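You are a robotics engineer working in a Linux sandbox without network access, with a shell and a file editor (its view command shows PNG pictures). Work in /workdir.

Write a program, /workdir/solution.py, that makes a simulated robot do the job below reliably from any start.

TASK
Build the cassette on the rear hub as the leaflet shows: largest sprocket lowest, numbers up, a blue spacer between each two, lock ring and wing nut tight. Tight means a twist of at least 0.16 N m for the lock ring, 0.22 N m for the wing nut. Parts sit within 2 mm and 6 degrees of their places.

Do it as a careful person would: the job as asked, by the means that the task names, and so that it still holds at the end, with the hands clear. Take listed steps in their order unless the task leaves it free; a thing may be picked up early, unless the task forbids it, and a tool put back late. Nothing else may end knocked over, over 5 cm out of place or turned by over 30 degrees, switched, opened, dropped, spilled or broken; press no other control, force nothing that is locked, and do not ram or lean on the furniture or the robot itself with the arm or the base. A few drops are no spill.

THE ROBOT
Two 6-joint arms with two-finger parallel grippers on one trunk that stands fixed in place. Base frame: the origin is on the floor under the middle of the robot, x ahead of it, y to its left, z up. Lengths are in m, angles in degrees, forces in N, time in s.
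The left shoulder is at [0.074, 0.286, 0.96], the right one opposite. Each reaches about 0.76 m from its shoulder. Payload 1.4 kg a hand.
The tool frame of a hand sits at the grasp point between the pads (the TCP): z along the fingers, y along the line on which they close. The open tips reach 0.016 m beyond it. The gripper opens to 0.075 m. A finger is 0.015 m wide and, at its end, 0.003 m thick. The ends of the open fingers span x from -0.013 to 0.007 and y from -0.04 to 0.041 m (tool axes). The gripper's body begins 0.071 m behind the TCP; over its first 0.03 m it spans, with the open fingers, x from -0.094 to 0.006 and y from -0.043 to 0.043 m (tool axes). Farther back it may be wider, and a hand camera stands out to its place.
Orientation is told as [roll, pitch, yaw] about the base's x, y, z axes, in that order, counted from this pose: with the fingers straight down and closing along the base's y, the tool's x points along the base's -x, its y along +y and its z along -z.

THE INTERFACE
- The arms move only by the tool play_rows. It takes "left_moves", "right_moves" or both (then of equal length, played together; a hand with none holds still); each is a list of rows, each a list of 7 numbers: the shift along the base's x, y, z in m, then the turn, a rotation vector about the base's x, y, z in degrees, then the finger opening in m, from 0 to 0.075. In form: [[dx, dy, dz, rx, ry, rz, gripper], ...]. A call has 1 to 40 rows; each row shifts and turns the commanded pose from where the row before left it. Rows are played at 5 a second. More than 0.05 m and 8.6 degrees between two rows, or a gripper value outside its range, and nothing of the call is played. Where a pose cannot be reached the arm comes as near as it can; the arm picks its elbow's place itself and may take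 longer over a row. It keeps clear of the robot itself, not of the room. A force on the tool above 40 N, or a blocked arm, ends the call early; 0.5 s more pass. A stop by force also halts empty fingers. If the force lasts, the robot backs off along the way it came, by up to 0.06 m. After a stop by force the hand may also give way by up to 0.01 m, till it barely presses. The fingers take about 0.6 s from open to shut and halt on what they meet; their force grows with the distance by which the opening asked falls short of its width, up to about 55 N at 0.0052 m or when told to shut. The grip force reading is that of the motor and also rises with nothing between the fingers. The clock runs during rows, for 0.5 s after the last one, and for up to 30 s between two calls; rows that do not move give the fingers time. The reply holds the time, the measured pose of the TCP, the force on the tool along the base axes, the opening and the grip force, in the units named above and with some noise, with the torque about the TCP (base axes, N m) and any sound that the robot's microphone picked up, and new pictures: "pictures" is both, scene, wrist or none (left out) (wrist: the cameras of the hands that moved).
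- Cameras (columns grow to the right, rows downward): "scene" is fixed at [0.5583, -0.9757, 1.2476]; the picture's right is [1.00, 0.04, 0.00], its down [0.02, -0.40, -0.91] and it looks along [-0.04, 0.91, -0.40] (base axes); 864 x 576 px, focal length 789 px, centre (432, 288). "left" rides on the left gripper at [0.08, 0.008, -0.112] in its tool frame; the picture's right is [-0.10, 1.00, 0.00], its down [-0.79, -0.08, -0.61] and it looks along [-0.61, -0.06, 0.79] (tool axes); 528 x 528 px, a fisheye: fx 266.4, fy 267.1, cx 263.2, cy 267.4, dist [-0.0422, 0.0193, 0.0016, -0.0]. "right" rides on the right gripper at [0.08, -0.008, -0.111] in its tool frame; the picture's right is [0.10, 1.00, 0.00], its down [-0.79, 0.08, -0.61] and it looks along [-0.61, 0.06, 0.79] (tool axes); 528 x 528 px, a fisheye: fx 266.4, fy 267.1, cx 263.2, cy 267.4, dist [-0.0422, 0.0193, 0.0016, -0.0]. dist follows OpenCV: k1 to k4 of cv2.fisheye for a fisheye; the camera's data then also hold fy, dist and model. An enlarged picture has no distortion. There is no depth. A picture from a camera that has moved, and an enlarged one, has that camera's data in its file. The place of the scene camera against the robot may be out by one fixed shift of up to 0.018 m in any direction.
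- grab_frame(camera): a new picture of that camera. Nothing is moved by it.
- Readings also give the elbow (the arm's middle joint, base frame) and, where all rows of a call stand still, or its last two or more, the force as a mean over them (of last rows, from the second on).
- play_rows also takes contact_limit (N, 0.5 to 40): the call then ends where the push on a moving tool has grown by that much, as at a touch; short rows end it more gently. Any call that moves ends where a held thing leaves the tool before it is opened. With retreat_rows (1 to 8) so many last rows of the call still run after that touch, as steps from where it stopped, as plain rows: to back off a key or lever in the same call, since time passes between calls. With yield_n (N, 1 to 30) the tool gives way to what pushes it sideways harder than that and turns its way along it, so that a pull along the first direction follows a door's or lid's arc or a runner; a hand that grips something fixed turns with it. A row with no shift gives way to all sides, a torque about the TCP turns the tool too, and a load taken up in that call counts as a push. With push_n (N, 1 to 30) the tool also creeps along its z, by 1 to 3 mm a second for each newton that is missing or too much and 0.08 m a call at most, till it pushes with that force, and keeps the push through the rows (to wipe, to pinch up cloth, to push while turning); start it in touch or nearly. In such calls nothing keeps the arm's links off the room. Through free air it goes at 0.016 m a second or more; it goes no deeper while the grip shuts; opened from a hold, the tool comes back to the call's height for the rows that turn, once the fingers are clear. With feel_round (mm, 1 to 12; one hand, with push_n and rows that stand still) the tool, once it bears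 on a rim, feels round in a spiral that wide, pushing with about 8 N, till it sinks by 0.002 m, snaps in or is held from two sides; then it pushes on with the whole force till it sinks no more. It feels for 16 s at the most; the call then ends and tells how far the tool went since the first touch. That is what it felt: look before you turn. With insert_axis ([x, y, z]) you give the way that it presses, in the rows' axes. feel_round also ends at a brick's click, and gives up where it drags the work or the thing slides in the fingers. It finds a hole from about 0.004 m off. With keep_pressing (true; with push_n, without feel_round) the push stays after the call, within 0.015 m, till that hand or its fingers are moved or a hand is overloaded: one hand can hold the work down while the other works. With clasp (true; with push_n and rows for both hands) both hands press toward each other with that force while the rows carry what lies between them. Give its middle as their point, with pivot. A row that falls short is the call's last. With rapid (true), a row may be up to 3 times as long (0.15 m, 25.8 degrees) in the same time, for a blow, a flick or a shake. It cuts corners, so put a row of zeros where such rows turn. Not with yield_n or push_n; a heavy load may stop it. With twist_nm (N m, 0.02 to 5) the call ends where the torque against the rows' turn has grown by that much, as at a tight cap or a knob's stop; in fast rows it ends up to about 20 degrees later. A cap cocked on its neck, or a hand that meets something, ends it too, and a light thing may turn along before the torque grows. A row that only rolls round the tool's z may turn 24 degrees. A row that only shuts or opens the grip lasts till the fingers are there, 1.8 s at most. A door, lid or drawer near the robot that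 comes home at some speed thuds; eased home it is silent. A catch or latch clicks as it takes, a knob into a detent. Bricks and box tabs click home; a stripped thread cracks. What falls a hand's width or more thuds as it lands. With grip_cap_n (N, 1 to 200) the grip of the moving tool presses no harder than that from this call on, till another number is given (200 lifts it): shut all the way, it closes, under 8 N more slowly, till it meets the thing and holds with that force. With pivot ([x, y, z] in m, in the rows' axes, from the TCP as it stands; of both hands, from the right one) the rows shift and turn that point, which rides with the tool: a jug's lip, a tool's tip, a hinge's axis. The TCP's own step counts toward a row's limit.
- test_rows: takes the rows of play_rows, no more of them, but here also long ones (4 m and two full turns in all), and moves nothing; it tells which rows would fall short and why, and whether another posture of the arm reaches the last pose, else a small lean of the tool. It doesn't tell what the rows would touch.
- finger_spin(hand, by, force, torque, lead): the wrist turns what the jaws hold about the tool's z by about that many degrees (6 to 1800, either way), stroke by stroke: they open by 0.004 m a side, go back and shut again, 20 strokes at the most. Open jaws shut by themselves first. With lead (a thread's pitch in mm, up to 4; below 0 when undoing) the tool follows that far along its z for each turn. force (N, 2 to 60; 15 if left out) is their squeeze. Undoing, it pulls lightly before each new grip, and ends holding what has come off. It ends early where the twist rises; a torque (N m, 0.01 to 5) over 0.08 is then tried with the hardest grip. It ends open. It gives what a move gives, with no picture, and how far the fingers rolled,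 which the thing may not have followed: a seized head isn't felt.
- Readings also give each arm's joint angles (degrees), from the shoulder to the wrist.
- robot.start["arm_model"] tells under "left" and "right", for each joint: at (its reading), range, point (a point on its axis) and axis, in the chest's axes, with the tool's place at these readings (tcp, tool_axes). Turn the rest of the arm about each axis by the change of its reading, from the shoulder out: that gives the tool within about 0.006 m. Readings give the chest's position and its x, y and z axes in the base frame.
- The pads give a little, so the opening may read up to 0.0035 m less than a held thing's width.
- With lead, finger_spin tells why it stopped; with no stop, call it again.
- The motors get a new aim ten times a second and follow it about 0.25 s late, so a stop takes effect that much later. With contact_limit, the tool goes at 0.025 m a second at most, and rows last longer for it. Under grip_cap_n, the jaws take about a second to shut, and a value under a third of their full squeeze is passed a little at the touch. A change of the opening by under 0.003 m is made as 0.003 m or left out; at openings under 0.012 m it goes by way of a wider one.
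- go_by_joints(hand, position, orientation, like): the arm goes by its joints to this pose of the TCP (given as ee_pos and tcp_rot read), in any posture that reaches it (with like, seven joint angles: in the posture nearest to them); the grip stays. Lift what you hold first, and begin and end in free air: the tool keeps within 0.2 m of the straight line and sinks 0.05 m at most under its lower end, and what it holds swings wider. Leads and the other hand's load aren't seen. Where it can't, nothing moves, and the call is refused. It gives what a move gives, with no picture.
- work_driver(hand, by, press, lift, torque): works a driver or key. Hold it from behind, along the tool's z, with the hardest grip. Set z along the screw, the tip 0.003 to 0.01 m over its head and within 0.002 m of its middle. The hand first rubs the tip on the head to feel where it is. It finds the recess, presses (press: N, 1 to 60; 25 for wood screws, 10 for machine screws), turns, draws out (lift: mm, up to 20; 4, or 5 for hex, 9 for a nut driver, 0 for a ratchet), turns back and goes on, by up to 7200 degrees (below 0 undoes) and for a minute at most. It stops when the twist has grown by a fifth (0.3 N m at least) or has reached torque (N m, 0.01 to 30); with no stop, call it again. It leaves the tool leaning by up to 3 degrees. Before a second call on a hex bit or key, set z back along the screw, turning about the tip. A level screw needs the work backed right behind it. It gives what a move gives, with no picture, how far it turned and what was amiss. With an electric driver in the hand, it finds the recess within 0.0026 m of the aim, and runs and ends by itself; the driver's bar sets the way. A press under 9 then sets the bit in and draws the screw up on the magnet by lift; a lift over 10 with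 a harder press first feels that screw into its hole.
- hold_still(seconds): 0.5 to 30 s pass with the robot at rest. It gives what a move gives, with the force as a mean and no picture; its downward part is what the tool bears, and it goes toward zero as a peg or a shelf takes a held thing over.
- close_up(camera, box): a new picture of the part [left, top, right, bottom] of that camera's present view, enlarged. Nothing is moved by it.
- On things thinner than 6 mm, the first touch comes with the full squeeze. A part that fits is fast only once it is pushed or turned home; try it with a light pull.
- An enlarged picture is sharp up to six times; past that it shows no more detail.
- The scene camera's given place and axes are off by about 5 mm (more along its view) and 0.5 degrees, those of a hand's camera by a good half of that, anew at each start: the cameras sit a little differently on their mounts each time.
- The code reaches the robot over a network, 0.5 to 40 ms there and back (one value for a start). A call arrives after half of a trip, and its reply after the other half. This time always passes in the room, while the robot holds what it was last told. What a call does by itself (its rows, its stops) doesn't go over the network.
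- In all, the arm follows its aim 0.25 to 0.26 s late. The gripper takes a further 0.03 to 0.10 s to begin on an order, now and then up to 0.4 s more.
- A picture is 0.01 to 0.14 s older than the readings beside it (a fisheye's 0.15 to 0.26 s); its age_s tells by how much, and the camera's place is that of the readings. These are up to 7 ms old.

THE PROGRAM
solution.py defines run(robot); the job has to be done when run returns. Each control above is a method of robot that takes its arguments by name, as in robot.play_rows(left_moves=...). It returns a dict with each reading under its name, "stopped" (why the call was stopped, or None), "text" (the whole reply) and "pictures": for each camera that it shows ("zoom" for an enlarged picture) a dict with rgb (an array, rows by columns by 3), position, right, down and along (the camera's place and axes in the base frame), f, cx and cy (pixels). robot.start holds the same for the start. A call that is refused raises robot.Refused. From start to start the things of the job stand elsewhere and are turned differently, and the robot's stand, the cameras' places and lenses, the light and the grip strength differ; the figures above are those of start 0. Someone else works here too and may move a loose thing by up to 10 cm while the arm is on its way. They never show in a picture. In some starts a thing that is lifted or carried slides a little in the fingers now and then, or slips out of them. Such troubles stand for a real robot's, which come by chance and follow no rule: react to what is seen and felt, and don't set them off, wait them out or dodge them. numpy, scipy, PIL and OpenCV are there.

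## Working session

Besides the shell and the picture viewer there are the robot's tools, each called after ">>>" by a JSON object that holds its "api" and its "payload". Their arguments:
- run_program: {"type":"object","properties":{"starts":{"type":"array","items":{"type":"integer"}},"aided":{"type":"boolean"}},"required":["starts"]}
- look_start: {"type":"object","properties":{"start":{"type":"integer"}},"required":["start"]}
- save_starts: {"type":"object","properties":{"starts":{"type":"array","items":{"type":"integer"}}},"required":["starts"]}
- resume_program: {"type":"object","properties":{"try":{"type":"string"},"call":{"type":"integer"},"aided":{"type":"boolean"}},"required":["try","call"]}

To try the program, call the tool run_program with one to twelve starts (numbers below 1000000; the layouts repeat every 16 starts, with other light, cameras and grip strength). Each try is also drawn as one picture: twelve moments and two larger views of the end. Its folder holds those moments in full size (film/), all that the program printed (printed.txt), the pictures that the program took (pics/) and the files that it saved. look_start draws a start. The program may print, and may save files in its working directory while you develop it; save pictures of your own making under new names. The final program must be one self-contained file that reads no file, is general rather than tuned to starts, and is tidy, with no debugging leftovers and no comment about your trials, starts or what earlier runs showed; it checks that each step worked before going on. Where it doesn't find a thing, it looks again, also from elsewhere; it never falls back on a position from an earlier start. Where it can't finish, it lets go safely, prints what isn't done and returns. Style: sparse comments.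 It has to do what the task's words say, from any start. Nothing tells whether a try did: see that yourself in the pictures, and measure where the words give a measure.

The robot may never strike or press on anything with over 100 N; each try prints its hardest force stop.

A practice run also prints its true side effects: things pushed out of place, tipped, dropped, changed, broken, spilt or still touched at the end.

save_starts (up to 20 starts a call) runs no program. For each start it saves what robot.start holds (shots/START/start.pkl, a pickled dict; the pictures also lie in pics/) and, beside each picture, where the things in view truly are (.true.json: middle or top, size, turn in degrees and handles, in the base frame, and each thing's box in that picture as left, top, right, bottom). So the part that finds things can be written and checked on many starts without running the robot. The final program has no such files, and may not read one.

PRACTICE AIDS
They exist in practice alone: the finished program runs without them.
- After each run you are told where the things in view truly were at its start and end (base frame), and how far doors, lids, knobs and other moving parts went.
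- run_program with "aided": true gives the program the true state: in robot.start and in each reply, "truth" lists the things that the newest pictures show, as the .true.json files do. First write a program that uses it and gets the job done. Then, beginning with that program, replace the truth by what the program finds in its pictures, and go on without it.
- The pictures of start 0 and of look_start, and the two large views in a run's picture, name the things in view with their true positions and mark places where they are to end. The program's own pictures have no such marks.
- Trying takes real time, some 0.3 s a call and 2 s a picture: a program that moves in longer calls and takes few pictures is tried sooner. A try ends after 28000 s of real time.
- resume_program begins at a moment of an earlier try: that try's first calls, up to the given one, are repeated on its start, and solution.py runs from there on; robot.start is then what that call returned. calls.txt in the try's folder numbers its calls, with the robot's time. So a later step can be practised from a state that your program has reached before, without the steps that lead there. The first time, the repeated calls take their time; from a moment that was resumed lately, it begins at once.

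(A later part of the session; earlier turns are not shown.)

```bash
cd /workdir && cat src/c_parts.py src/f_bench.py
```

```text
# ---------------------------------------------------------------- the parts

TOOTH = (0, 0.08, 0.16, 0.24, 0.32, 0.425, 0.5), (-3.85, -3.7, -3.25, -2.35, -0.7, 2.1, 2.25)
SPLINE = 40.0
Thread = collections.namedtuple("Thread", "start pitch tight")


def notched(count, width, radius, notch):
    """Radii of a circle with evenly spread notches, the first on the x axis."""
    return np.where(abs(radius * sin(wrap(ANGLES, 360 / count))) < width / 2, notch, radius)


def oblong(length, width):
    return 0.5 / np.maximum(abs(cos(ANGLES)) / length, abs(sin(ANGLES)) / width)


def blueness(rgb):
    return np.log((2 * rgb[..., 2] + 16) / (rgb[..., 0] + rgb[..., 1] + 16))


class Part:
    """Its frame lies in the middle of its underside.

    seat: its height on the hub (mm), from the top of the freehub. mouth: the height at which it begins to go on.
    period: the turn after which its outline repeats, 0 if it is round.
    stand: how far over the table it is laid out (mm).
    pose: where it lies, if that is known. place: its pose in the hub's frame, once it is fitted.
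    """

    fair_match = 0.36

    def __init__(self, name, bodies, seat, period=0.0, stand=21.0, colour=None, mouth=0.0, thread=None):
        self.name, self.shape, self.seat, self.period = name, Shape(bodies), seat * MM, period
        self.radius, self.height, self.stand, self.colour = bodies[0].radius, bodies[0].high, stand * MM, colour
        self.outline, self.repeat, self.mouth, self.thread = self.shape, period, mouth * MM, thread
        self.pose, self.place, self.disturbed = None, None, False
        rim = heading(np.arange(0, 360, 30)) * self.radius
        self.hull = np.vstack([rim, rim + Z * self.height] + [b.points for b in bodies if isinstance(b, Block)])
        self.middle = Z * self.hull[:, 2].max() / 2
        self.face = heading(np.arange(0, 360, 15)) * (bodies[0].bore.radius.max() + 1.4 * MM) + Z * self.height

    def turned(self, pose, doubt=180.0, apart=1.4 * MM):
        """The pose in each turn that needs trying when its own is known to within so many degrees."""
        half = min(doubt, self.period / 2)
        count = int(np.radians(half) * self.shape.radius / apart + 0.5)
        return [pose @ flat(0 * Z, k * half / (count + 0.5)) for k in range(-count, count + 1)]

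    def either_way_up(self, pose):
        return [pose]

    def nearest(self, pose, other):
        """Of the turns that leave it as it is, the one nearest to another pose."""
        off = (pose.inv @ other).yaw
        return pose @ flat(0 * Z, off - wrap(off, self.repeat) if self.repeat else off)

    def tipped(self, pose, rings, share=1.0):
        """The pose and, if the part has fallen, rings of ever more tilted ones."""
        pace = share * np.clip(np.degrees(8 * MM / self.radius), 7, 14)
        return [pose] + [pose.turned(k * pace * axis) for k in range(1, rings * self.disturbed + 1)
                         for axis in heading(np.arange(6 * k) * 60 / k)]

    def spots(self, view, point, count):
        """Where it may lie round a point of an overhead view: (match, guesses)."""
        guesses = [turn for pose in self.tipped(flat(point), 3 if self.radius > 0.025 else 4)
                   for turn in self.turned(pose, apart=2.5 * MM)]
        found, strict = [], 0.6 if self.disturbed else 1.0
        for match, pose in search(view, self.outline, guesses, 0.075, count=count + 2 * self.disturbed):
            apart = all(norm(pose.p - other.p) > self.radius / 2 for _, other in found)
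            if match > strict * self.fair_match and apart and self.has_colour(view, pose, strict / 2):
                found.append((match, pose))
        return [(match, [turn for tip in self.tipped(pose, 1, 0.5) for turn in self.turned(tip, apart=1.4 * MM / strict)])
                for match, pose in found[:count + 2]]

    def stands_out(self, view, pose):
        """Whether it has its look as it lies on the bench."""
        return self.has_colour(view, pose)

    def has_colour(self, view, pose, share=0.5):
        if self.colour is None:
            return True
        rgb = sample(view.rgb, view.project(pose @ self.face)[None])[0].astype(float)
        return np.mean(self.colour(*rgb.T)) > share

    def find(self, views, guesses, radius, tilt, others=()):
        """Its fit, when nothing sure is known of its turn."""
        return locate(views, self.outline, guesses, radius, (tilt, tilt, 8 if self.period else 0.01), others)

    def refit(self, view, others):
        """Its fit close to where it was last seen."""
        return locate([view], self.shape, [self.pose], 6 * MM, (2, 2, 2 if self.period else 0.01), others)


class Sprocket(Part):
    fair_match = 0.24

    def __init__(self, teeth, seat):
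        pitch = 360 / teeth
        circle = 6.35 / sin(pitch / 2)
        rim = circle + np.interp(abs(wrap(ANGLES, pitch)) / pitch, *TOOTH)
        holes = [((circle - 13.25) * heading(a), 4.2) for a in range(10, 360, 40) if teeth > 20]
        super().__init__(f"{teeth}-tooth sprocket", [Prism(0, 1.8, rim, notched(9, 4.4, 17.6, 16.3), holes)], seat, pitch)
        self.teeth, self.outline, self.repeat = teeth, Shape([Prism(0, 1.8, rim)]), 360 / np.gcd(teeth, 9)

    @property
    def railed(self):
        """Whether it lies on rails whose corners reach its rim."""
        return 16 <= self.teeth <= 21 and not self.disturbed

    def find(self, views, guesses, radius, tilt, others=()):
        """Fits the teeth, then tries each of them for the one at which the splines begin."""
        pose = super().find(views, guesses, radius, tilt, others).pose
        turns = [pose @ flat(0 * Z, k * self.period) for k in range(self.teeth // np.gcd(self.teeth, 9))]
        pose = max(turns, key=lambda turn: agreement(views[0], self.shape, turn, others))
        return Fit(views, self.shape, pose, [2 * MM] * 3 + [tilt, tilt, 2], others, spans=(3, 2))


class Tall(Part):
    """A part that may have fallen over. tone: 1 if it is bluer than the wood, -1 if yellower."""

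    def __init__(self, name, bodies, seat, period, stand, tone, mouth, thread=None):
        super().__init__(name, bodies, seat, period, stand, mouth=mouth, thread=thread)
        self.tone = tone

    def either_way_up(self, pose):
        return [pose] if self.period else [pose, pose @ Pose(self.height * Z, rot(180 * X))]

    def postures(self, point):
        middle = Pose(-self.middle)
        tips = [(45, 0), (68, 0), (90, 0), (90, 17), (90, -17), (112, 0)] if self.period else [(90, 0)]
        return self.turned(flat(point) @ middle, apart=2.5 * MM) + [
            flat(point, yaw) @ Pose(R=rot(X * tip) @ rot(Z * roll)) @ middle
            for tip, roll in tips for yaw in range(0, 360 if self.period else 180, 15)]

    def spots(self, view, point, count):
        tone = blueness(cv2.GaussianBlur(view.smooth, (0, 0), 1))
        wood = tone[(view.smooth[..., 0] > view.smooth[..., 1]) & (tone < -0.25)]
        odd = (tone - np.median(np.r_[wood, 0])) * self.tone > 0.22
        odd = cv2.morphologyEx(odd.astype(np.uint8), cv2.MORPH_OPEN, np.ones((4, 4)))
        _, _, boxes, middles = cv2.connectedComponentsWithStats(cv2.dilate(odd, np.ones((5, 5))))
        size, found = view.pixel_size(point), []
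        for box, middle in zip(boxes[1:], middles[1:]):
            off = (middle - view.project(point)) * [size, -size]
            fill = box[4] * size ** 2 / (self.shape.radius * 2 * self.hull[:, 2].max())
            if abs(off).max() < 0.075 and 0.25 < fill < 2 and box[2:4].max() * size < 2 * self.shape.radius + 0.025:
                found.append((0.2 - abs(off).max(), self.postures(point + np.r_[off, 0.01])))
        return found

    def stands_out(self, view, pose):
        inside = pose @ (np.vstack([0.7 * self.radius * RING + Z * self.height * share for share in (0.3, 0.7)]))
        around = pose @ self.middle + (self.shape.radius + 0.01) * heading(np.arange(0, 360, 15))
        inside, around = (np.median(blueness(sample(view.smooth, view.project(p)[None]))) for p in (inside, around))
        return (inside - around) * self.tone > 0.2

    def find(self, views, guesses, radius, tilt, others=()):
        slack = (12, 12, 12 if self.period else 0.01)
        return locate(views, self.shape, guesses, radius, slack, others, tries=6)

    def refit(self, view, others):
        rolls, slack = (0, -17, 17) if self.period and self.pose.tilt > 60 else (0,), (4, 4, 4 if self.period else 0.01)
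        fits = [locate([view], self.shape, [self.pose @ flat(0 * Z, roll)], 6 * MM, slack, others) for roll in rolls]
        return max(fits, key=lambda fit: fit.score + 0.02 * (fit is fits[0]))


def all_parts():
    parts = [Part("spoke guard", [Prism(0, 2, 68.5, 17.6)], -38)]
    for k, teeth in enumerate((32, 28, 24, 21, 18, 16, 14, 12)):
        if k:
            parts.append(Part("spacer", [Prism(0, 3, 21.0, 17.6, step=0.7, bevel=0.5)], 4.73 * k - 38.95, stand=23,
                              colour=lambda r, g, b: b > 0.95 * r))
        parts.append(Sprocket(teeth, 4.73 * k - 36))
    ring = [Prism(0, 8.9, 20.2 + 0.42 * cos(30 * ANGLES), 10.45, step=0.7), Prism(-4.2, 0, 14.0, 10.45, levels=(0,))]
    wing = zip((7.7, 20.85, 22.35, 24.6, 24, 21.8, 16.65, 14.7, 7.7), (2.1, 8.8, 10.65, 19.6, 21.7, 22.9, 22.95, 22, 11.3))
    wing = np.array([(r, y, z) for r, z in wing for y in (-1.76, 1.76)])
    nut = [Prism(0, 12, 9.3, 5.5, step=0.5, bevel=0.2), Block(wing), Block(wing * [-1, 1, 1])]
    return parts + [
        Part("lock ring", ring, 1.3, 12, stand=13, colour=lambda r, g, b: r - g > 2 * (g - b) + 15, mouth=5.5,
             thread=Thread(5.5 * MM, 1.05 * MM, 0.16)),
        Tall("sleeve", [Prism(0, 25.6, 8.4, 5.5, step=0.5, bevel=0.25)], -8.5, 0, stand=3, tone=-1, mouth=28.5),
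        Part("washer", [Prism(0, 2, 10.9, 5.45, step=0.5, bevel=0.3)], 17, stand=22, mouth=28.5),
        Tall("wing nut", nut, 19, 180, stand=9, tone=1, mouth=28.5, thread=Thread(25.2 * MM, 1.0 * MM, 0.22))]


AXLE_TOP, HUB_HEIGHT = 0.0285, 0.15
AXLE = [Prism(-8, 26.2, 4.93, levels=()), Prism(26.2, 28.5, 4.05, step=0.4, levels=(1,))]
FREEHUB = [Prism(-38, -1.5, notched(9, 5.7, 17.4, 15.0), step=0.7), Prism(-38, -12, 16.0, levels=(0,)),
           Prism(-12, 0, 16.0, 13.6, levels=(1,), bevel=0.45)]
SPOKES = [(24.5 * heading(a), 1.25) for a in np.arange(16) * 22.5]
FLANGE = [Prism(-43.6, -38, 21.03), Prism(-46.9, -43.6, 29.05, holes=SPOKES)]
BARREL = [Prism(-98, -46.8, 17.0, levels=()), Prism(-130, -101.3, 19.0, levels=())]
FOOT = Prism(-150, -130, oblong(130, 100), step=3, levels=(1,), bevel=0.5)
LOWER = [Prism(-101.3, -98, 29.05, holes=SPOKES), FOOT]
HUB_POSTS = MM * np.array([(0, 0, 5, 0, 28), (0, 0, 17.5, -38, 0), (0, 0, 30, -130, -38)] + [
    (x, y, 18, -150, -130) for x in (-50, -25, 0, 25, 50) for y in (-35, -12, 12, 35)])
HEAD = np.vstack([0.02 * RING - 0.03 * Z, AXLE_TOP * Z])
RIBS = Shape(FREEHUB[:1], [*AXLE, *FREEHUB[1:], *FLANGE])


def green_feet(view, point):
    """Green oblongs in an overhead view that may be the hub's foot: (misfit, pose of the hub)."""
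    red, green, blue = view.smooth.transpose(2, 0, 1)
    mask = ((green > 1.12 * red + 2) & (green > blue)).astype(np.uint8)
    size, found = view.pixel_size(point), []
    for outline in cv2.findContours(mask, cv2.RETR_EXTERNAL, cv2.CHAIN_APPROX_SIMPLE)[0]:
        middle, sides, angle = cv2.minAreaRect(outline)
        misfit = norm(np.sort(sides) * size - [0.10, 0.13])
        if misfit < 0.05:
            at = point + np.r_[(middle - view.project(point)) * [size, -size], -FOOT.high]
            found.append((misfit, flat(at, -angle)))
    return found


# ---------------------------------------------------------------- the hand, in tool axes

TIP = [(4.5, 0, 16), (-5, 0, 16), (4.5, 2.9, 16), (-5, 2.9, 16), (5, 0, -4), (-21.5, 0, -4), (5, 7.3, -4), (-21.5, 4, -4)]
ROOT = [(5, 0, -3), (-20, 0, -3), (5, 7.2, -3), (-20, 4, -3), (6, 0, -66), (-74, 0, -66), (6, 25, -66), (-74, 10, -66)]
TIPS, ROOTS = ({s: Block(np.array(corners) * [1, s, 1], 0.3) for s in (1, -1)} for corners in (TIP, ROOT))
PALM = [Block(itertools.product((-94, 6), (-43, 43), (-101, -60)), 3),
        Block([(-44 + 32 * cos(a), 32 * sin(a), z) for a in range(0, 360, 45) for z in (-200, -101)], 3)]
CAMERA = [Block(itertools.product((76, 100), (-14, 14), (-136, -109)), 3),
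          Block(itertools.product((-12, 76), (-5, 5), (-130, -120)), 3)]
CORNER = np.array([6.8, 0.0, 16.2]) * MM


def hand_shape(width):
    tips, roots = ([Placed(blocks[s], Pose(Y * s * width / 2)) for s in (1, -1)] for blocks in (TIPS, ROOTS))
    return Shape(tips, roots + PALM)


def hand_points(width):
    fingers = [blocks[s].points + Y * s * width / 2 for blocks in (TIPS, ROOTS) for s in (1, -1)]
    return np.vstack(fingers + [block.points for block in PALM + CAMERA])


# ---------------------------------------------------------------- the bench and what is on it

TABLE, STANDS = 0.74, 0.021
CELL, GOOD = 0.25, 0.5
CELLS = [np.array([x, y, TABLE + STANDS]) for y in (0.42, 0.17, -0.08, -0.33) for x in (0.31, 0.56)]


def post_round(points):
    middle = points.mean(0)
    return np.array([*middle[:2], np.hypot(*(points - middle)[:, :2].T).max(), points[:, 2].min(), points[:, 2].max()])


class Bench:
    """post: the pose, by its readings, from which the left hand's camera watches the hub.

    give: how much slimmer than their parts the stands are taken to be.
    """

    def __init__(self, robot):
        self.arms = {name: Arm(robot, name) for name in HANDS}
        self.parts, self.built, self.stands, self.loose = all_parts(), [], [], []
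        self.hub = self.post = self.hub_by_readings = None
        self.sites, self.give = {}, 0.0

    @property
    def table(self):
        return TABLE if self.hub is None else self.hub.p[2] - HUB_HEIGHT

    @property
    def to_do(self):
        return self.parts[len(self.built):]

    def stack(self):
        """The hub with what is on it."""
        bodies = [Placed(body, part.place) for part in self.built[-4:] for body in part.shape.bodies]
        lowest = [Placed(part.shape.bodies[0], part.place) for part in self.built[:-4][:1]]
        return Shape([*AXLE, *FREEHUB, *bodies, *([] if lowest else FLANGE)], BARREL + lowest)

    def room(self, arm, without=None, alone=False):
        """What is in an arm's way; a part that it is to take is not, nor what that lies on."""
        balls = np.zeros((0, 4)) if alone else balls_of(self.arms[OTHER[arm.name]])
        if self.hub is None:
            return Room(TABLE + HUB_HEIGHT + AXLE_TOP + 0.01, [], balls)
        posts = self.stands + [post_round(part.pose @ part.hull) for part in self.to_do if part.pose is not None]
        if without is not None:
            at, reach = (without.pose @ without.middle)[:2], without.radius * without.disturbed
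            posts = [post for post in posts if norm(post[:2] - at) > post[2] + reach]
        posts = [post - [0, 0, min(self.give, 0.7 * post[2]), 0, 0] for post in posts]
        posts += [post_round(self.hub @ part.place @ part.hull) for part in self.built] + [*map(post_round, self.loose)]
        posts += [np.r_[(self.hub @ np.r_[post[:2], 0])[:2], post[2], post[3:] + self.hub.p[2]] for post in HUB_POSTS]
        return Room(self.table, posts, balls)

    def go(self, arm, goal):
        """Moves through free air; the other arm makes way if it has to."""
        for _ in range(2):
            arm.rest_aim()
            way = self.room(arm).route(arm, goal)
            if way is None:
                self.park(self.arms[OTHER[arm.name]])
                way = self.room(arm).route(arm, goal) or self.room(arm).route(arm, goal, 0.008)
            if way is None:
                raise Failed(f"the {arm.name} arm has no clear way")
            arm.follow(way)
            if not arm.strayed(0.02, 5):
                return
            log('STRAYED go', step(arm.read, arm.aim) * [1000, 1000, 1000, 1, 1, 1], arm.text[:300])

    def make_room(self, arm, poses):
        """Sends the other arm away if it stands near any of these poses."""
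        other = self.arms[OTHER[arm.name]]
        if any(gap_between(arm_balls(arm.base, arm.joints(pose), OPEN, arm.load), balls_of(other)) < 0.05 for pose in poses):
            self.park(other)

    def park(self, arm):
        bearing = 35 * SIDE[arm.name]
        goal = Pose(arm.base + 0.28 * heading(bearing) + 0.08 * Z, attitude(bearing, 15))
        arm.rest_aim()
        way = self.room(arm).route(arm, goal) or self.room(arm).route(arm, goal, 0.005)
        if way is None:
            raise Failed(f"the {arm.name} arm cannot make way")
        arm.follow(way)

    def look_down_on(self, point, again=0):
        arm = min(self.arms.values(), key=lambda arm: norm(point - arm.base))
        room = self.room(arm, alone=True)
        for pose in lookouts(arm, point, [0.38], range(70 - 10 * again, 30, -5), [(0, 25, -25)[again % 3]], [12]):
            spare, gap = room.fits(arm, pose, OPEN)
            if spare > 6 and gap > 0.025:
                self.go(arm, pose)
                return arm
        return None

    def taken(self, part, pose):
        """Whether another part is known to lie there; one that has fallen may lie on another."""
        return any(norm((other.pose @ other.middle - pose @ part.middle)[:2]) <
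                   (part.radius * (other.name == part.name) if part.disturbed else other.radius + part.radius / 2 + 5 * MM)
                   for other in self.to_do if other.pose is not None)

    def scan(self, cell, wanted, again):
        """Looks over a cell for the wanted parts; gives the places where the hub may stand."""
        arm = self.look_down_on(cell, again)
        if arm is None:
            return []
        if arm.mount_score < 0.55:
            arm.calibrate()
        kinds, spots, feet, seen = [part.name for part in self.parts], [], [], []
        for dx, dy in itertools.product((-CELL / 4, CELL / 4), repeat=2):
            point = np.array([cell[0] + dx, cell[1] + dy, self.table])
            view = overhead(arm.close_up(point + 0.02 * Z + 0.125 * RING, 0), point + 0.015 * Z, 0.15)
            if self.built and self.post is None:
                guard = self.built[0]
                feet += [(0.03 * (1 - match), guesses[0].shifted(-guard.seat * Z))
                         for match, guesses in guard.spots(view, point + (HUB_HEIGHT + guard.seat) * Z, 1)]
            feet += green_feet(view, point + 0.015 * Z)
            for part in {part.name: part for part in wanted}.values():
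                stand = min(part.stand, 0.013) if part.disturbed else part.stand
                spots += [(*spot, part) for spot in part.spots(view, point + stand * Z, kinds.count(part.name))]
        missed, read, pose = [], arm.read, arm.pose
        for _, guesses, kind in sorted(spots, key=lambda spot: -spot[0]):
            part, at = next((p for p in wanted if p.name == kind.name and p.pose is None), None), guesses[0] @ kind.middle
            if part is None or self.taken(part, guesses[0]) or any(k is kind and norm(p - at) < 0.015 for k, p in missed):
                continue
            view = arm.close_up(at, part.shape.radius + 0.018)
            fit = part.find([view], guesses, 0.018, 12 if part.disturbed else 3, [arm.blind()])
            if fit.score > GOOD and part.stands_out(view, fit.pose):
                part.pose = fit.pose
                seen.append((part, arm.pose.inv @ fit.pose))
            else:
                missed.append((kind, at))
        for part, held in seen:
            if part.height < 5 * MM and part.pose.tilt < 6 and not part.disturbed:
                arm.learn_tilt(arm.pose @ held, 0.04 / part.radius)
        for part, held in seen:
            part.pose = arm.pose @ held
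        return [(misfit, arm.corrected(read) @ pose.inv @ foot) for misfit, foot in feet]

    def survey(self, parts, near=None):
        """Looks for these parts, and for the hub if it is lost, going over the bench up to three times."""
        for again in range(3):
            feet = []
            for part in parts:
                part.disturbed |= again == 2 and part.pose is None
            for cell in CELLS if near is None else sorted(CELLS, key=lambda cell: norm(cell - near)):
                wanted = [part for part in parts if part.pose is None]
                if wanted or self.post is None and not any(misfit < 0.012 for misfit, _ in feet):
                    feet += self.scan(cell, wanted, again)
            for _, guess in sorted(feet, key=lambda foot: foot[0])[:4]:
                if self.post is None:
                    self.find_hub(guess)
            if self.post is not None and all(part.pose is not None for part in parts):
                break
        self.line_up()
        if self.post is None or parts and parts[0].pose is None:
            raise Stuck("cannot find the " + ("hub" if self.post is None else parts[0].name))

    def line_up(self):
        """The sprockets lie in line with their rails; the 16-tooth one, which repeats in no turn, tells how."""
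        railed = [part for part in self.to_do if isinstance(part, Sprocket) and part.railed and part.pose is not None]
        for part in railed:
            part.pose = part.nearest(part.pose, railed[-1].pose)

    def choose_post(self, point):
        """A pose from which the left camera sees all of a hub whose top is at this point."""
        eye = self.arms["left"]
        room = self.room(eye, alone=True)
        for pose in lookouts(eye, point - 0.04 * Z, (0.3, 0.34, 0.38), (45, 40, 35), (-20, 0, 25), [12]):
            spare, gap = room.fits(eye, pose, OPEN)
            if spare > 6 and gap > 0.015:
                return pose
        return None

    def hub_views(self, hub):
        eye = self.arms["left"]
        return [eye.close_up(hub @ np.array([[0, 0, AXLE_TOP], [0, 0, -0.045]]), 0.03),
                eye.close_up(hub @ (0.08 * RING + FOOT.high * Z), 0.01)]

    def foot(self):
        return Shape([FOOT], self.stack().solids)

    def find_hub(self, guess):
        eye, post = self.arms["left"], self.choose_post(guess.p)
        if post is None:
            return
        if eye.opening < 0.06:
            eye.grip(OPEN)
        self.go(eye, post)
        views, blind, first = self.hub_views(guess), [eye.blind()], self.hub is None
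        turns = [guess.yaw + quarter + turn for quarter in (0, 90) for turn in range(-9, 10, 3)]
        turns = turns if first else [self.hub.yaw + turn for turn in range(-45, 46, 3)]
        foot = locate(views[1:], self.foot(), [flat(guess.p, turn) for turn in turns], 0.03, (1, 1, 3), blind, tries=5).pose
        whole = Shape([*self.stack().bodies, *LOWER], self.stack().solids[len(self.stack().bodies):])
        fits = [locate(views, whole, [foot @ flat(0 * Z, a)], 0.008, (3, 3, 2), blind) for a in (0, 180)[:1 + first]]
        fit = max(fits, key=lambda fit: fit.score + 2 * agreement(views[0], RIBS, fit.pose, blind))
        log('HUB', '%.2f' % fit.score, brief(fit.pose))
        if fit.score > (0.4 if first else 0.3) and fit.pose.tilt < 10:
            self.post, self.hub_by_readings = eye.aim, eye.read @ eye.pose.inv @ fit.pose
            self.hub, self.sites = eye.learn_tilt(fit.pose, 0.3), {}

    def watch(self):
        """Brings the left camera to its post; gives the hub's pose from there."""
        eye = self.arms["left"]
        if eye.opening < 0.06:
            eye.grip(OPEN)
        if norm(eye.aim.p - self.post.p) > MM:
            self.go(eye, eye.corrected(self.post))
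        eye.rest()
        return eye.pose @ eye.read.inv @ self.hub_by_readings

    def check_hub(self):
        """Finds the hub anew if it no longer stands where it stood."""
        if self.post is not None:
            hub, eye = self.watch(), self.arms["left"]
            view = eye.close_up(hub @ (0.08 * RING + FOOT.high * Z), 0.01)
            fit = locate([view], self.foot(), [hub], 6 * MM, (0.1, 0.1, 2), [eye.blind()], rise=0.002 * MM)
            log('FOOT', '%.2f' % fit.score, brief(hub.inv @ fit.pose))
            if fit.score > 0.4 and norm(fit.pose.p - hub.p) < 4 * MM and abs((hub.inv @ fit.pose).yaw) < 1.5:
                return
        self.post = None
        self.find_hub(self.hub)
        if self.post is None:
            self.survey([], self.hub.p)
```

```bash
cd /workdir && cat src/g_hold.py src/h_job.py
```

```text
# ---------------------------------------------------------------- ways to hold a part

TIP_WIDTH, PAD = 11.8 * MM, np.array([0.5, 0, 11.5]) * MM


class Hold:
    """tool: the tool's pose in the part's frame. width: of what lies between the pads.

    under: how far the fingers reach below the part.
    """

    def __init__(self, tool, width, force=25, clear=7 * MM, under=None):
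        self.tool, self.width, self.force, self.opening = tool, width, force, min(OPEN, width + 2 * clear)
        self.under, self.by_faces = under or -(tool @ CORNER)[2], under is not None


def leaning(turn, lean, at, depth):
    """A tool pose with a level closing line, whose pads pass through a point and reach so deep under it."""
    slope = max(sin(lean) / cos(lean), 1e-3)
    back = depth * slope
    front = min(depth / slope, TIP_WIDTH / cos(lean) - back)
    R = attitude(turn, lean)
    return Pose(at - heading(turn) * (front - back) / 2 - depth * Z - R @ CORNER, R)


def is_wide(part):
    return part.radius > OPEN / 2


def cross_hold(part, turn, lean, dip=0.0):
    """Across the part, from above; dip is how far the fingertips may reach below it."""
    width, R = 2 * part.radius, attitude(turn, lean)
    if part.name == "sleeve":
        return Hold(Pose(19 * MM * Z - R @ PAD, R), width)
    if part.name == "wing nut":
        height, width = (18.5 * MM, 2 * part.shape.radius) if turn % 180 else (9 * MM, width)
        return Hold(Pose(height * Z - R @ PAD, R), width, 200)
    if part.name == "lock ring":
        return Hold(leaning(turn, lean, 6 * MM * Z, 3.5 * MM), width - 1.5 * MM)
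    return Hold(leaning(turn, lean, MM * Z, MM + dip), width * (cos(10) if isinstance(part, Sprocket) else 1))


def bore_hold(part, side, lean, dip):
    """With the right-hand finger in the bore and the other one at the rim."""
    inner, outer = (16.2 * MM, part.radius * cos(10)) if isinstance(part, Sprocket) else (17.6 * MM, part.radius)
    return Hold(leaning(side - 90, lean, heading(side) * (inner + outer) / 2 + MM * Z, MM + dip), outer - inner, 25, 5 * MM)


def face_hold(part, turn):
    """By the two faces, from the side."""
    depth = min(0.022, part.radius - 0.025)
    at = Z * part.height / 2 - heading(turn) * (part.radius - depth + CORNER[2])
    return Hold(Pose(at, attitude(turn, 90, 90)), part.height, 200, 5.5 * MM, 12 * MM)


def laid_low(part, pose, hold):
    """The hold for a sleeve that lies on its side: both fingertips down at the bench."""
    tool, axis = pose @ hold.tool, pose.R[:, 2]
    tool = tool.turned(axis * wrap(atan(-tool.R[2, 1], np.cross(axis, tool.R[:, 1])[2]), 180), pose.p)
    gap = (tool @ (np.array(TIP) * MM))[:, 2].min() - (pose @ part.hull)[:, 2].min() - 2.5 * MM
    return Hold(pose.inv @ tool @ Pose(Z * gap / max(-tool.R[2, 2], 0.5)), hold.width, hold.force, 9 * MM)


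def wing_hold(side, down, lean):
    """Across the two long edges of one wing; down is the side of the wings that faces the bench."""
    along = np.array([side * sin(33), 0, cos(33)])
    x, z = -sin(lean) * along - cos(lean) * down, sin(lean) * down - cos(lean) * along
    R, beyond = np.c_[x, np.cross(z, x), z], (6 * MM - TIP_WIDTH / 2 * cos(lean)) / sin(lean)
    return Hold(Pose(np.array([side * 14.5, 0, 10.3]) * MM - R @ (CORNER - beyond * Z), R), 12.6 * MM, 40)


def end_hold(part, side, down, lean):
    """Across the two ends of a nut's body."""
    z = rot(Z * (lean - 90)) @ down
    R = np.c_[np.cross(side * Z, z), side * Z, z]
    return Hold(Pose(part.height / 2 * Z - R @ (14.5 * MM * Z), R), part.height + MM, 25, 8 * MM)


def is_lying(part, pose):
    return isinstance(part, Tall) and pose.tilt > 60


def holds_for_shifting(part, pose, lean, dip):
    """Also those in which the part cannot go on the hub."""
    holds = holds_from_above(part, pose, lean, dip)
    if is_lying(part, pose) and part.period:
        return holds + [end_hold(part, side, -np.sign(pose.R[2, 1]) * Y, 90 + way * (lean - 64))
                        for side in (1, -1) for way in (1, -1)]
    return holds + (holds_from_above(part, pose, -lean, dip) if isinstance(part, Tall) else [])


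def holds_from_above(part, pose, lean, dip):
    if is_lying(part, pose) and part.period:
        raised = [side for side in (1, -1) if side * pose.R[2, 0] > -0.12 and lean > 70]
        return [wing_hold(side, -np.sign(pose.R[2, 1]) * Y, lean) for side in raised]
    if is_lying(part, pose):
        return [laid_low(part, pose, cross_hold(part, turn, lean)) for turn in (90, 270)]
    if not isinstance(part, Sprocket):
        turns = (90, 270) if part.period == 180 else range(0, 360, 10)
        return [bore_hold(part, turn, lean, dip) if is_wide(part) else cross_hold(part, turn, lean, dip) for turn in turns]
    sides = [side for side in range(0, 360, 20) if not part.railed or abs(abs(wrap(side, 180)) - 43) > 10]
    if is_wide(part):
        return [bore_hold(part, side, lean, dip) for side in sides if side % SPLINE == 0]
    return [cross_hold(part, side - 90, lean, dip) for side in sides]


def strain(arm, pose):
    q, spare = arm.reach(pose)
    return max(0, 18 - spare) * 2 + 0.15 * abs(q[4]) + 0.04 * abs(q[5]) if spare > 5 else np.inf


def easiest(arm, room, choices, dislike=lambda poses: 0):
    """Of (poses, opening, label), the clear one that strains the arm least: (strain, label)."""
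    rated = [(max(strain(arm, pose) for pose in choice[0]) + dislike(choice[0]), choice) for choice in choices]
    for cost, (poses, opening, label) in sorted(rated, key=lambda r: r[0]):
        if cost < np.inf and all(room.fits(arm, pose, opening)[1] > 2 * MM for pose in poses):
            return cost, label
    return np.inf, None


# ---------------------------------------------------------------- fetching a part

ABOVE = 0.045


class Carrier(Bench):
    """The arms disagree by millimetres, so each keeps its own pose of the hub: its site."""

    def __init__(self, robot):
        super().__init__(robot)
        self.arm = self.part = self.hold = self.held = self.source = self.last_seen = None
        self.yaw, self.slant, self.clearings, self.tried = 0.0, 0.0, [], []

    @property
    def site(self):
        return self.sites.get(self.arm.name, self.hub)

    def floor(self, radius):
        """The height of the topmost fitted part that reaches beyond a radius."""
        return max((p.seat + p.height for p in self.built if p.radius > radius), default=-1.0)

    def at_hub(self, pose):
        return norm(pose.p[:2] - self.hub.p[:2]) < 0.03

    def dip(self):
        """How far the fingertips are to reach below the part."""
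        part = self.part
        dip = 0.0 if part.height > 5 * MM else 4.5 * MM if is_wide(part) else 1.8 * MM if -8 * MM < part.seat < 0 else 3 * MM
        room = part.pose.p[2] - self.hub.p[2] - self.floor(part.radius) - 2.5 * MM
        return np.clip(room, 0, dip) if self.at_hub(part.pose) else dip

    def dislike(self, arm, poses):
        """Counts against a grasp each one that failed with the fingers in the same places, or the hand turned the same way."""
        tool, cost = poses[0], 0
        for other, before in self.tried:
            cost += 25 * (abs(tool.R[:, 1] @ before.R[:, 1]) > cos(35) and norm((tool @ PAD - before @ PAD)[:2]) < 0.02)
            cost += 40 * (arm is other and norm(step(tool, before)[3:]) < 11)
        return cost

    def best_grasp(self, pose, onward, holds=holds_from_above):
        """The easiest way to take the part at a pose and go on with it: (arm, pose, hold, how), or None."""
        part, dip, best = self.part, self.dip(), (np.inf, None)
        leans = range(64, 93, 4) if pose.tilt > 60 else range(28 if is_wide(part) or part.period == 180 else 16, 77, 4)
        for lean, arm in itertools.product(leans, self.arms.values()):
            if lean < best[0]:
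                room = self.room(arm, part, alone=True)
                if not self.at_hub(pose):
                    room.table = (pose @ part.hull)[:, 2].min() - dip - 3 * MM
                grasps = [([way @ hold.tool, (way @ hold.tool).shifted(ABOVE * Z)], hold.opening, (way, hold))
                          for way in part.either_way_up(pose) for hold in holds(part, way, lean, dip)]
                cost, grasp = easiest(arm, room, grasps, functools.partial(self.dislike, arm))
                if grasp:
                    more, how = onward(arm, *grasp)
                    best = min(best, (lean + max(cost, more), (arm, *grasp, how)), key=lambda b: b[0])
        return best[1]

    def onto_hub(self, arm, _, hold):
        """The strain of holding the part over the hub, and its turn and slant there."""
        part = self.part
        turns = np.arange(0, 360, SPLINE if isinstance(part, Sprocket) else 10)
        for slant in (0,) if part.mouth or hold.by_faces else range(0, 25, 6):
            tool = Pose(R=rot(-slant * hold.tool.R[:, 1])) @ hold.tool
            choices = [([self.hub @ flat(z * Z, yaw) @ tool for z in (ABOVE, part.mouth + 6 * MM)], hold.opening, yaw)
                       for yaw in turns]
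            cost, yaw = easiest(arm, Room(self.table, [], []), choices)
            if cost < np.inf:
                return cost + slant + (25 if slant and not is_wide(part) else 0), (yaw, slant)
        return np.inf, None

    def plan(self):
        """Chooses arm and hold for bringing the part to the hub; tells whether there are any."""
        grasp = self.best_grasp(self.part.pose, self.onto_hub)
        if grasp:
            self.arm, self.part.pose, self.hold, (self.yaw, self.slant) = grasp
        return grasp is not None

    def free_places(self):
        """Where parts have stood, and a few clear places between the arms."""
        posts, places = self.room(self.arms["left"], alone=True).posts, [at[:2] for at in self.clearings]
        for y, x in itertools.product((0, 0.03, -0.03, 0.06, -0.06, 0.09, 0.12), np.arange(0.26, 0.45, 0.03)):
            if (cdist([(x, y)], posts[:, :2]) - posts[:, 2]).min() > 0.035 and all(norm(at - (x, y)) > 0.05 for at in places):
                places.append(np.array([x, y]))
        return places[:5]

    def move_within_reach(self):
        """Puts the part down again, turned or elsewhere, so that an arm can bring it to the hub; tells if it could."""
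        part = self.part
        if self.best_grasp(part.pose, lambda *_: (0, None), holds_for_shifting) is None:
            return False
        middle = (part.pose @ part.middle)[:2]
        places = self.free_places() + [middle] if part.disturbed else [middle] + self.free_places()
        for place, turn in itertools.product(places, (0, 50, -50, 100, -100, 150, -150)):
            move = flat(np.r_[place, 0], turn) @ Pose(np.r_[-middle, 0])

            def onward(arm, pose, hold):
                tool = move @ pose @ hold.tool
                return easiest(arm, self.room(arm, part, alone=True), [([tool, tool.shifted(ABOVE * Z)], hold.opening, 0)])

            grasp = (self.best_grasp(move @ part.pose, self.onto_hub)
                     and self.best_grasp(part.pose, onward, holds_for_shifting))
            if grasp:
                self.arm, part.pose, self.hold, _ = grasp
                self.pick()
                self.put_down(move @ self.source)
                return True
        return False

    def find_again(self):
        """Finds the part from above the place where it was seen."""
        arm, part = self.arm, self.part
        view, fits = arm.close_up(part.pose @ part.hull, 0.035), []
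        for radius, tilt in ((0.016, 3), (0.035, 10)):
            if not any(part.stands_out(view, fit.pose) for fit in fits):
                fit = part.find([view], part.turned(part.pose, 15), radius, tilt, [arm.blind()])
                fits += [fit] if fit.score > GOOD and part.has_colour(view, fit.pose) else []
        if fits:
            found = max(fits, key=lambda fit: fit.score).pose
            twins = [p for p in self.to_do if p.name == part.name and p.pose is not None]
            min(twins, key=lambda p: norm(p.pose.p - found.p)).pose = part.pose
            part.pose = part.nearest(found, part.pose)
            return
        if not part.disturbed:  # its board may have been moved
            for other in self.to_do[1:]:
                other.pose = None
        self.lose_sight()
        raise Failed(f"the {part.name} is not where it was")

    def lose_sight(self):
        part = self.part
        self.last_seen, part.pose, part.disturbed = part.pose.p, None, True

    def look_closely(self):
        """Finds the part between the fingers; gives the tool's pose for taking it."""
        arm, part = self.arm, self.part
        fit = part.refit(arm.close_up(part.pose @ part.hull, 8 * MM), [arm.blind()])
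        log('close', '%.2f' % fit.score, brief(part.pose.inv @ fit.pose))
        if fit.score < GOOD:
            raise Failed(f"the {part.name} has moved")
        part.pose = fit.pose
        return self.grasp()

    def grasp(self):
        part = self.part
        if is_lying(part, part.pose) and not part.period:
            self.hold = laid_low(part, part.pose, self.hold)
        elif is_lying(part, part.pose) and (self.hold.tool @ PAD)[0] * part.pose.R[2, 0] < -2.5 * MM:
            raise Failed(f"that side of the {part.name} rests on the bench")
        return part.pose @ self.hold.tool

    def close_in(self):
        """Brings the open fingers down round the part, as deep as the hold asks or what it lies on allows."""
        arm, part, hover = self.arm, self.part, self.dip() + 4 * MM
        play = (self.hold.opening - self.hold.width) / 2
        arm.glide(self.grasp().shifted((hover + 0.01) * Z))
        tool = self.look_closely()
        for attempt in range(4):
            for _ in range(3):
                arm.settle(tool.shifted(hover * Z), min(1.3 * MM, play / 3), 2 * MM)
                tool = self.look_closely()
                if norm((tool.p - arm.pose.p)[:2]) < 1.8 * MM and abs((tool.inv @ arm.pose.p)[1]) < 0.4 * play:
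                    break
            free, before = arm.sink(arm.pose.p[2] - tool.p[2]), part.pose
            log('  sank', free, step(tool, arm.pose) * [1e3, 1e3, 1e3, 1, 1, 1])
            if not free and arm.pose.p[2] - tool.p[2] > hover:
                break
            fit = part.refit(arm.close_up(part.pose @ part.hull, 8 * MM), [arm.blind()])
            miss = (fit.pose @ self.hold.tool).inv @ arm.pose @ PAD - PAD
            log('  down', '%.2f' % fit.score, miss * 1000, 'tipped %.1f' % (before.inv @ fit.pose).tilt)
            beside = fit.score > 0.4 and abs(miss[1]) < play - 0.4 * MM
            if beside and (max(abs(miss[0]), -miss[2]) < (2.7 + attempt) * MM or attempt == 2):
                part.pose = fit.pose
                return
            arm.glide(tool.shifted((hover + 4 * MM) * Z))
            tool = self.look_closely()
        raise Failed(f"something keeps the fingers from the {part.name}")

    def approach(self, tool):
        """Goes to a place above a pose, with the way down to it clear of the other arm."""
        self.make_room(self.arm, [tool])
        self.go(self.arm, tool.shifted(ABOVE * Z))

    def pick(self):
        arm, part = self.arm, self.part
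        arm.grip(self.hold.opening)
        self.tried.append((arm, part.pose @ self.hold.tool))
        self.approach(part.pose @ self.hold.tool)
        self.tried.pop()
        self.find_again()
        on_stand = part.height < 5 * MM and not part.disturbed
        if on_stand and part.pose.tilt < 6:
            part.pose = arm.learn_tilt(part.pose, 0.04 / part.radius)
        self.tried.append((arm, self.grasp()))
        self.close_in()
        if isinstance(part, Tall):
            arm.grip(0, 6)
        arm.grip(0, self.hold.force)
        self.source, self.held = part.pose, arm.pose.inv @ part.pose
        log('  w %.1f of %.1f' % (arm.width * 1000, self.hold.width * 1000))
        if abs(arm.width + 1.5 * MM - self.hold.width) > 3.5 * MM:
            raise Failed(f"the fingers missed the {part.name}")
        if on_stand:
            self.stands.append(np.array([*part.pose.p[:2], part.radius, 0, part.pose.p[2]]))
        elif not part.disturbed:
            self.clearings.append(part.pose @ part.middle)
        self.lose_sight()
        arm.load = self.held @ part.hull
        arm.glide((self.source @ self.hold.tool).shifted(ABOVE * Z), 0.3)
        self.see_held(arm.close_up(arm.pose @ arm.load, 8 * MM), [])

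    def put_down(self, pose):
        """Sets the held part down at a pose."""
        arm, part, tool = self.arm, self.part, pose @ self.held.inv
        self.approach(tool)
        arm.settle(tool.shifted(9 * MM * Z), 1.0 * MM, 2 * MM)
        arm.sink(arm.pose.p[2] - tool.p[2] + 9 * MM)
        part.pose, self.tried = arm.pose @ self.held, []
        arm.release(self.hold.opening)
        arm.glide(tool.shifted(ABOVE * Z))

    def see_held(self, view, others):
        """Finds how the part sits in the fingers."""
        arm, part = self.arm, self.part
        guess, slack, others = arm.pose @ self.held, (4, 4, 2 if part.period else 0.01), [arm.blind(), *others]
        fit = locate([view], part.shape, [guess], 4 * MM, slack, others)
        if fit.score < 0.6:
            swung = [guess.turned(a * arm.pose.R[:, 1], arm.pose @ PAD) for a in range(-15, 16, 3)]
            fit = max(fit, locate([view], part.shape, swung, 6 * MM, slack, others, tries=8), key=lambda fit: fit.score)
        log('  held', '%.2f' % fit.score, brief(guess.inv @ fit.pose), 'w %.1f' % (arm.width * 1000), 'corner', (fit.pose.inv @ arm.pose @ CORNER) * 1000)
        if fit.score < 0.4:
            raise Failed(f"the {part.name} is not in the fingers")
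        self.held = arm.pose.inv @ fit.pose

    def tool_for(self, pose):
        """The tool's pose that brings the held part to a pose in the hub's frame."""
        return self.site @ pose @ self.held.inv

    def see_site(self, view, radius, pose):
        """Finds the hub with the working hand's camera, past the part at this pose."""
        arm, slack = self.arm, 2 if radius > 8 * MM else 0.5
        fit = locate([view], self.stack(), [self.site], radius, [slack] * 3, [arm.blind(), (self.part.shape, pose)], tries=5)
        log('  site', '%.2f' % fit.score, brief(self.site.inv @ fit.pose))
        if fit.score < 0.3:
            raise Failed("the hub is not where it was")
        self.sites[arm.name] = arm.learn_tilt(fit.pose, 0.6) if slack > 1 and fit.score > 0.6 else fit.pose

    def sight(self, radius=5 * MM):
        """The held part's pose in the hub's frame."""
        arm = self.arm
        arm.rest()
        view = arm.close_up(np.vstack([arm.pose @ arm.load, self.site @ HEAD]), radius)
        self.see_held(view, [(self.stack(), self.site)])
        self.see_site(view, radius, arm.pose @ self.held)
        log('    at', brief(self.site.inv @ arm.pose @ self.held), arm.force)
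        return self.site.inv @ arm.pose @ self.held

    def at(self, height):
        pose = flat(height * Z, self.yaw)
        return pose @ Pose(R=rot(-self.slant * self.hold.tool.R[:, 1])) if self.slant else pose

    def bring(self):
        self.approach(self.tool_for(self.at(0)))
        self.sight(0.012 if self.arm.name in self.sites else 0.03)
```

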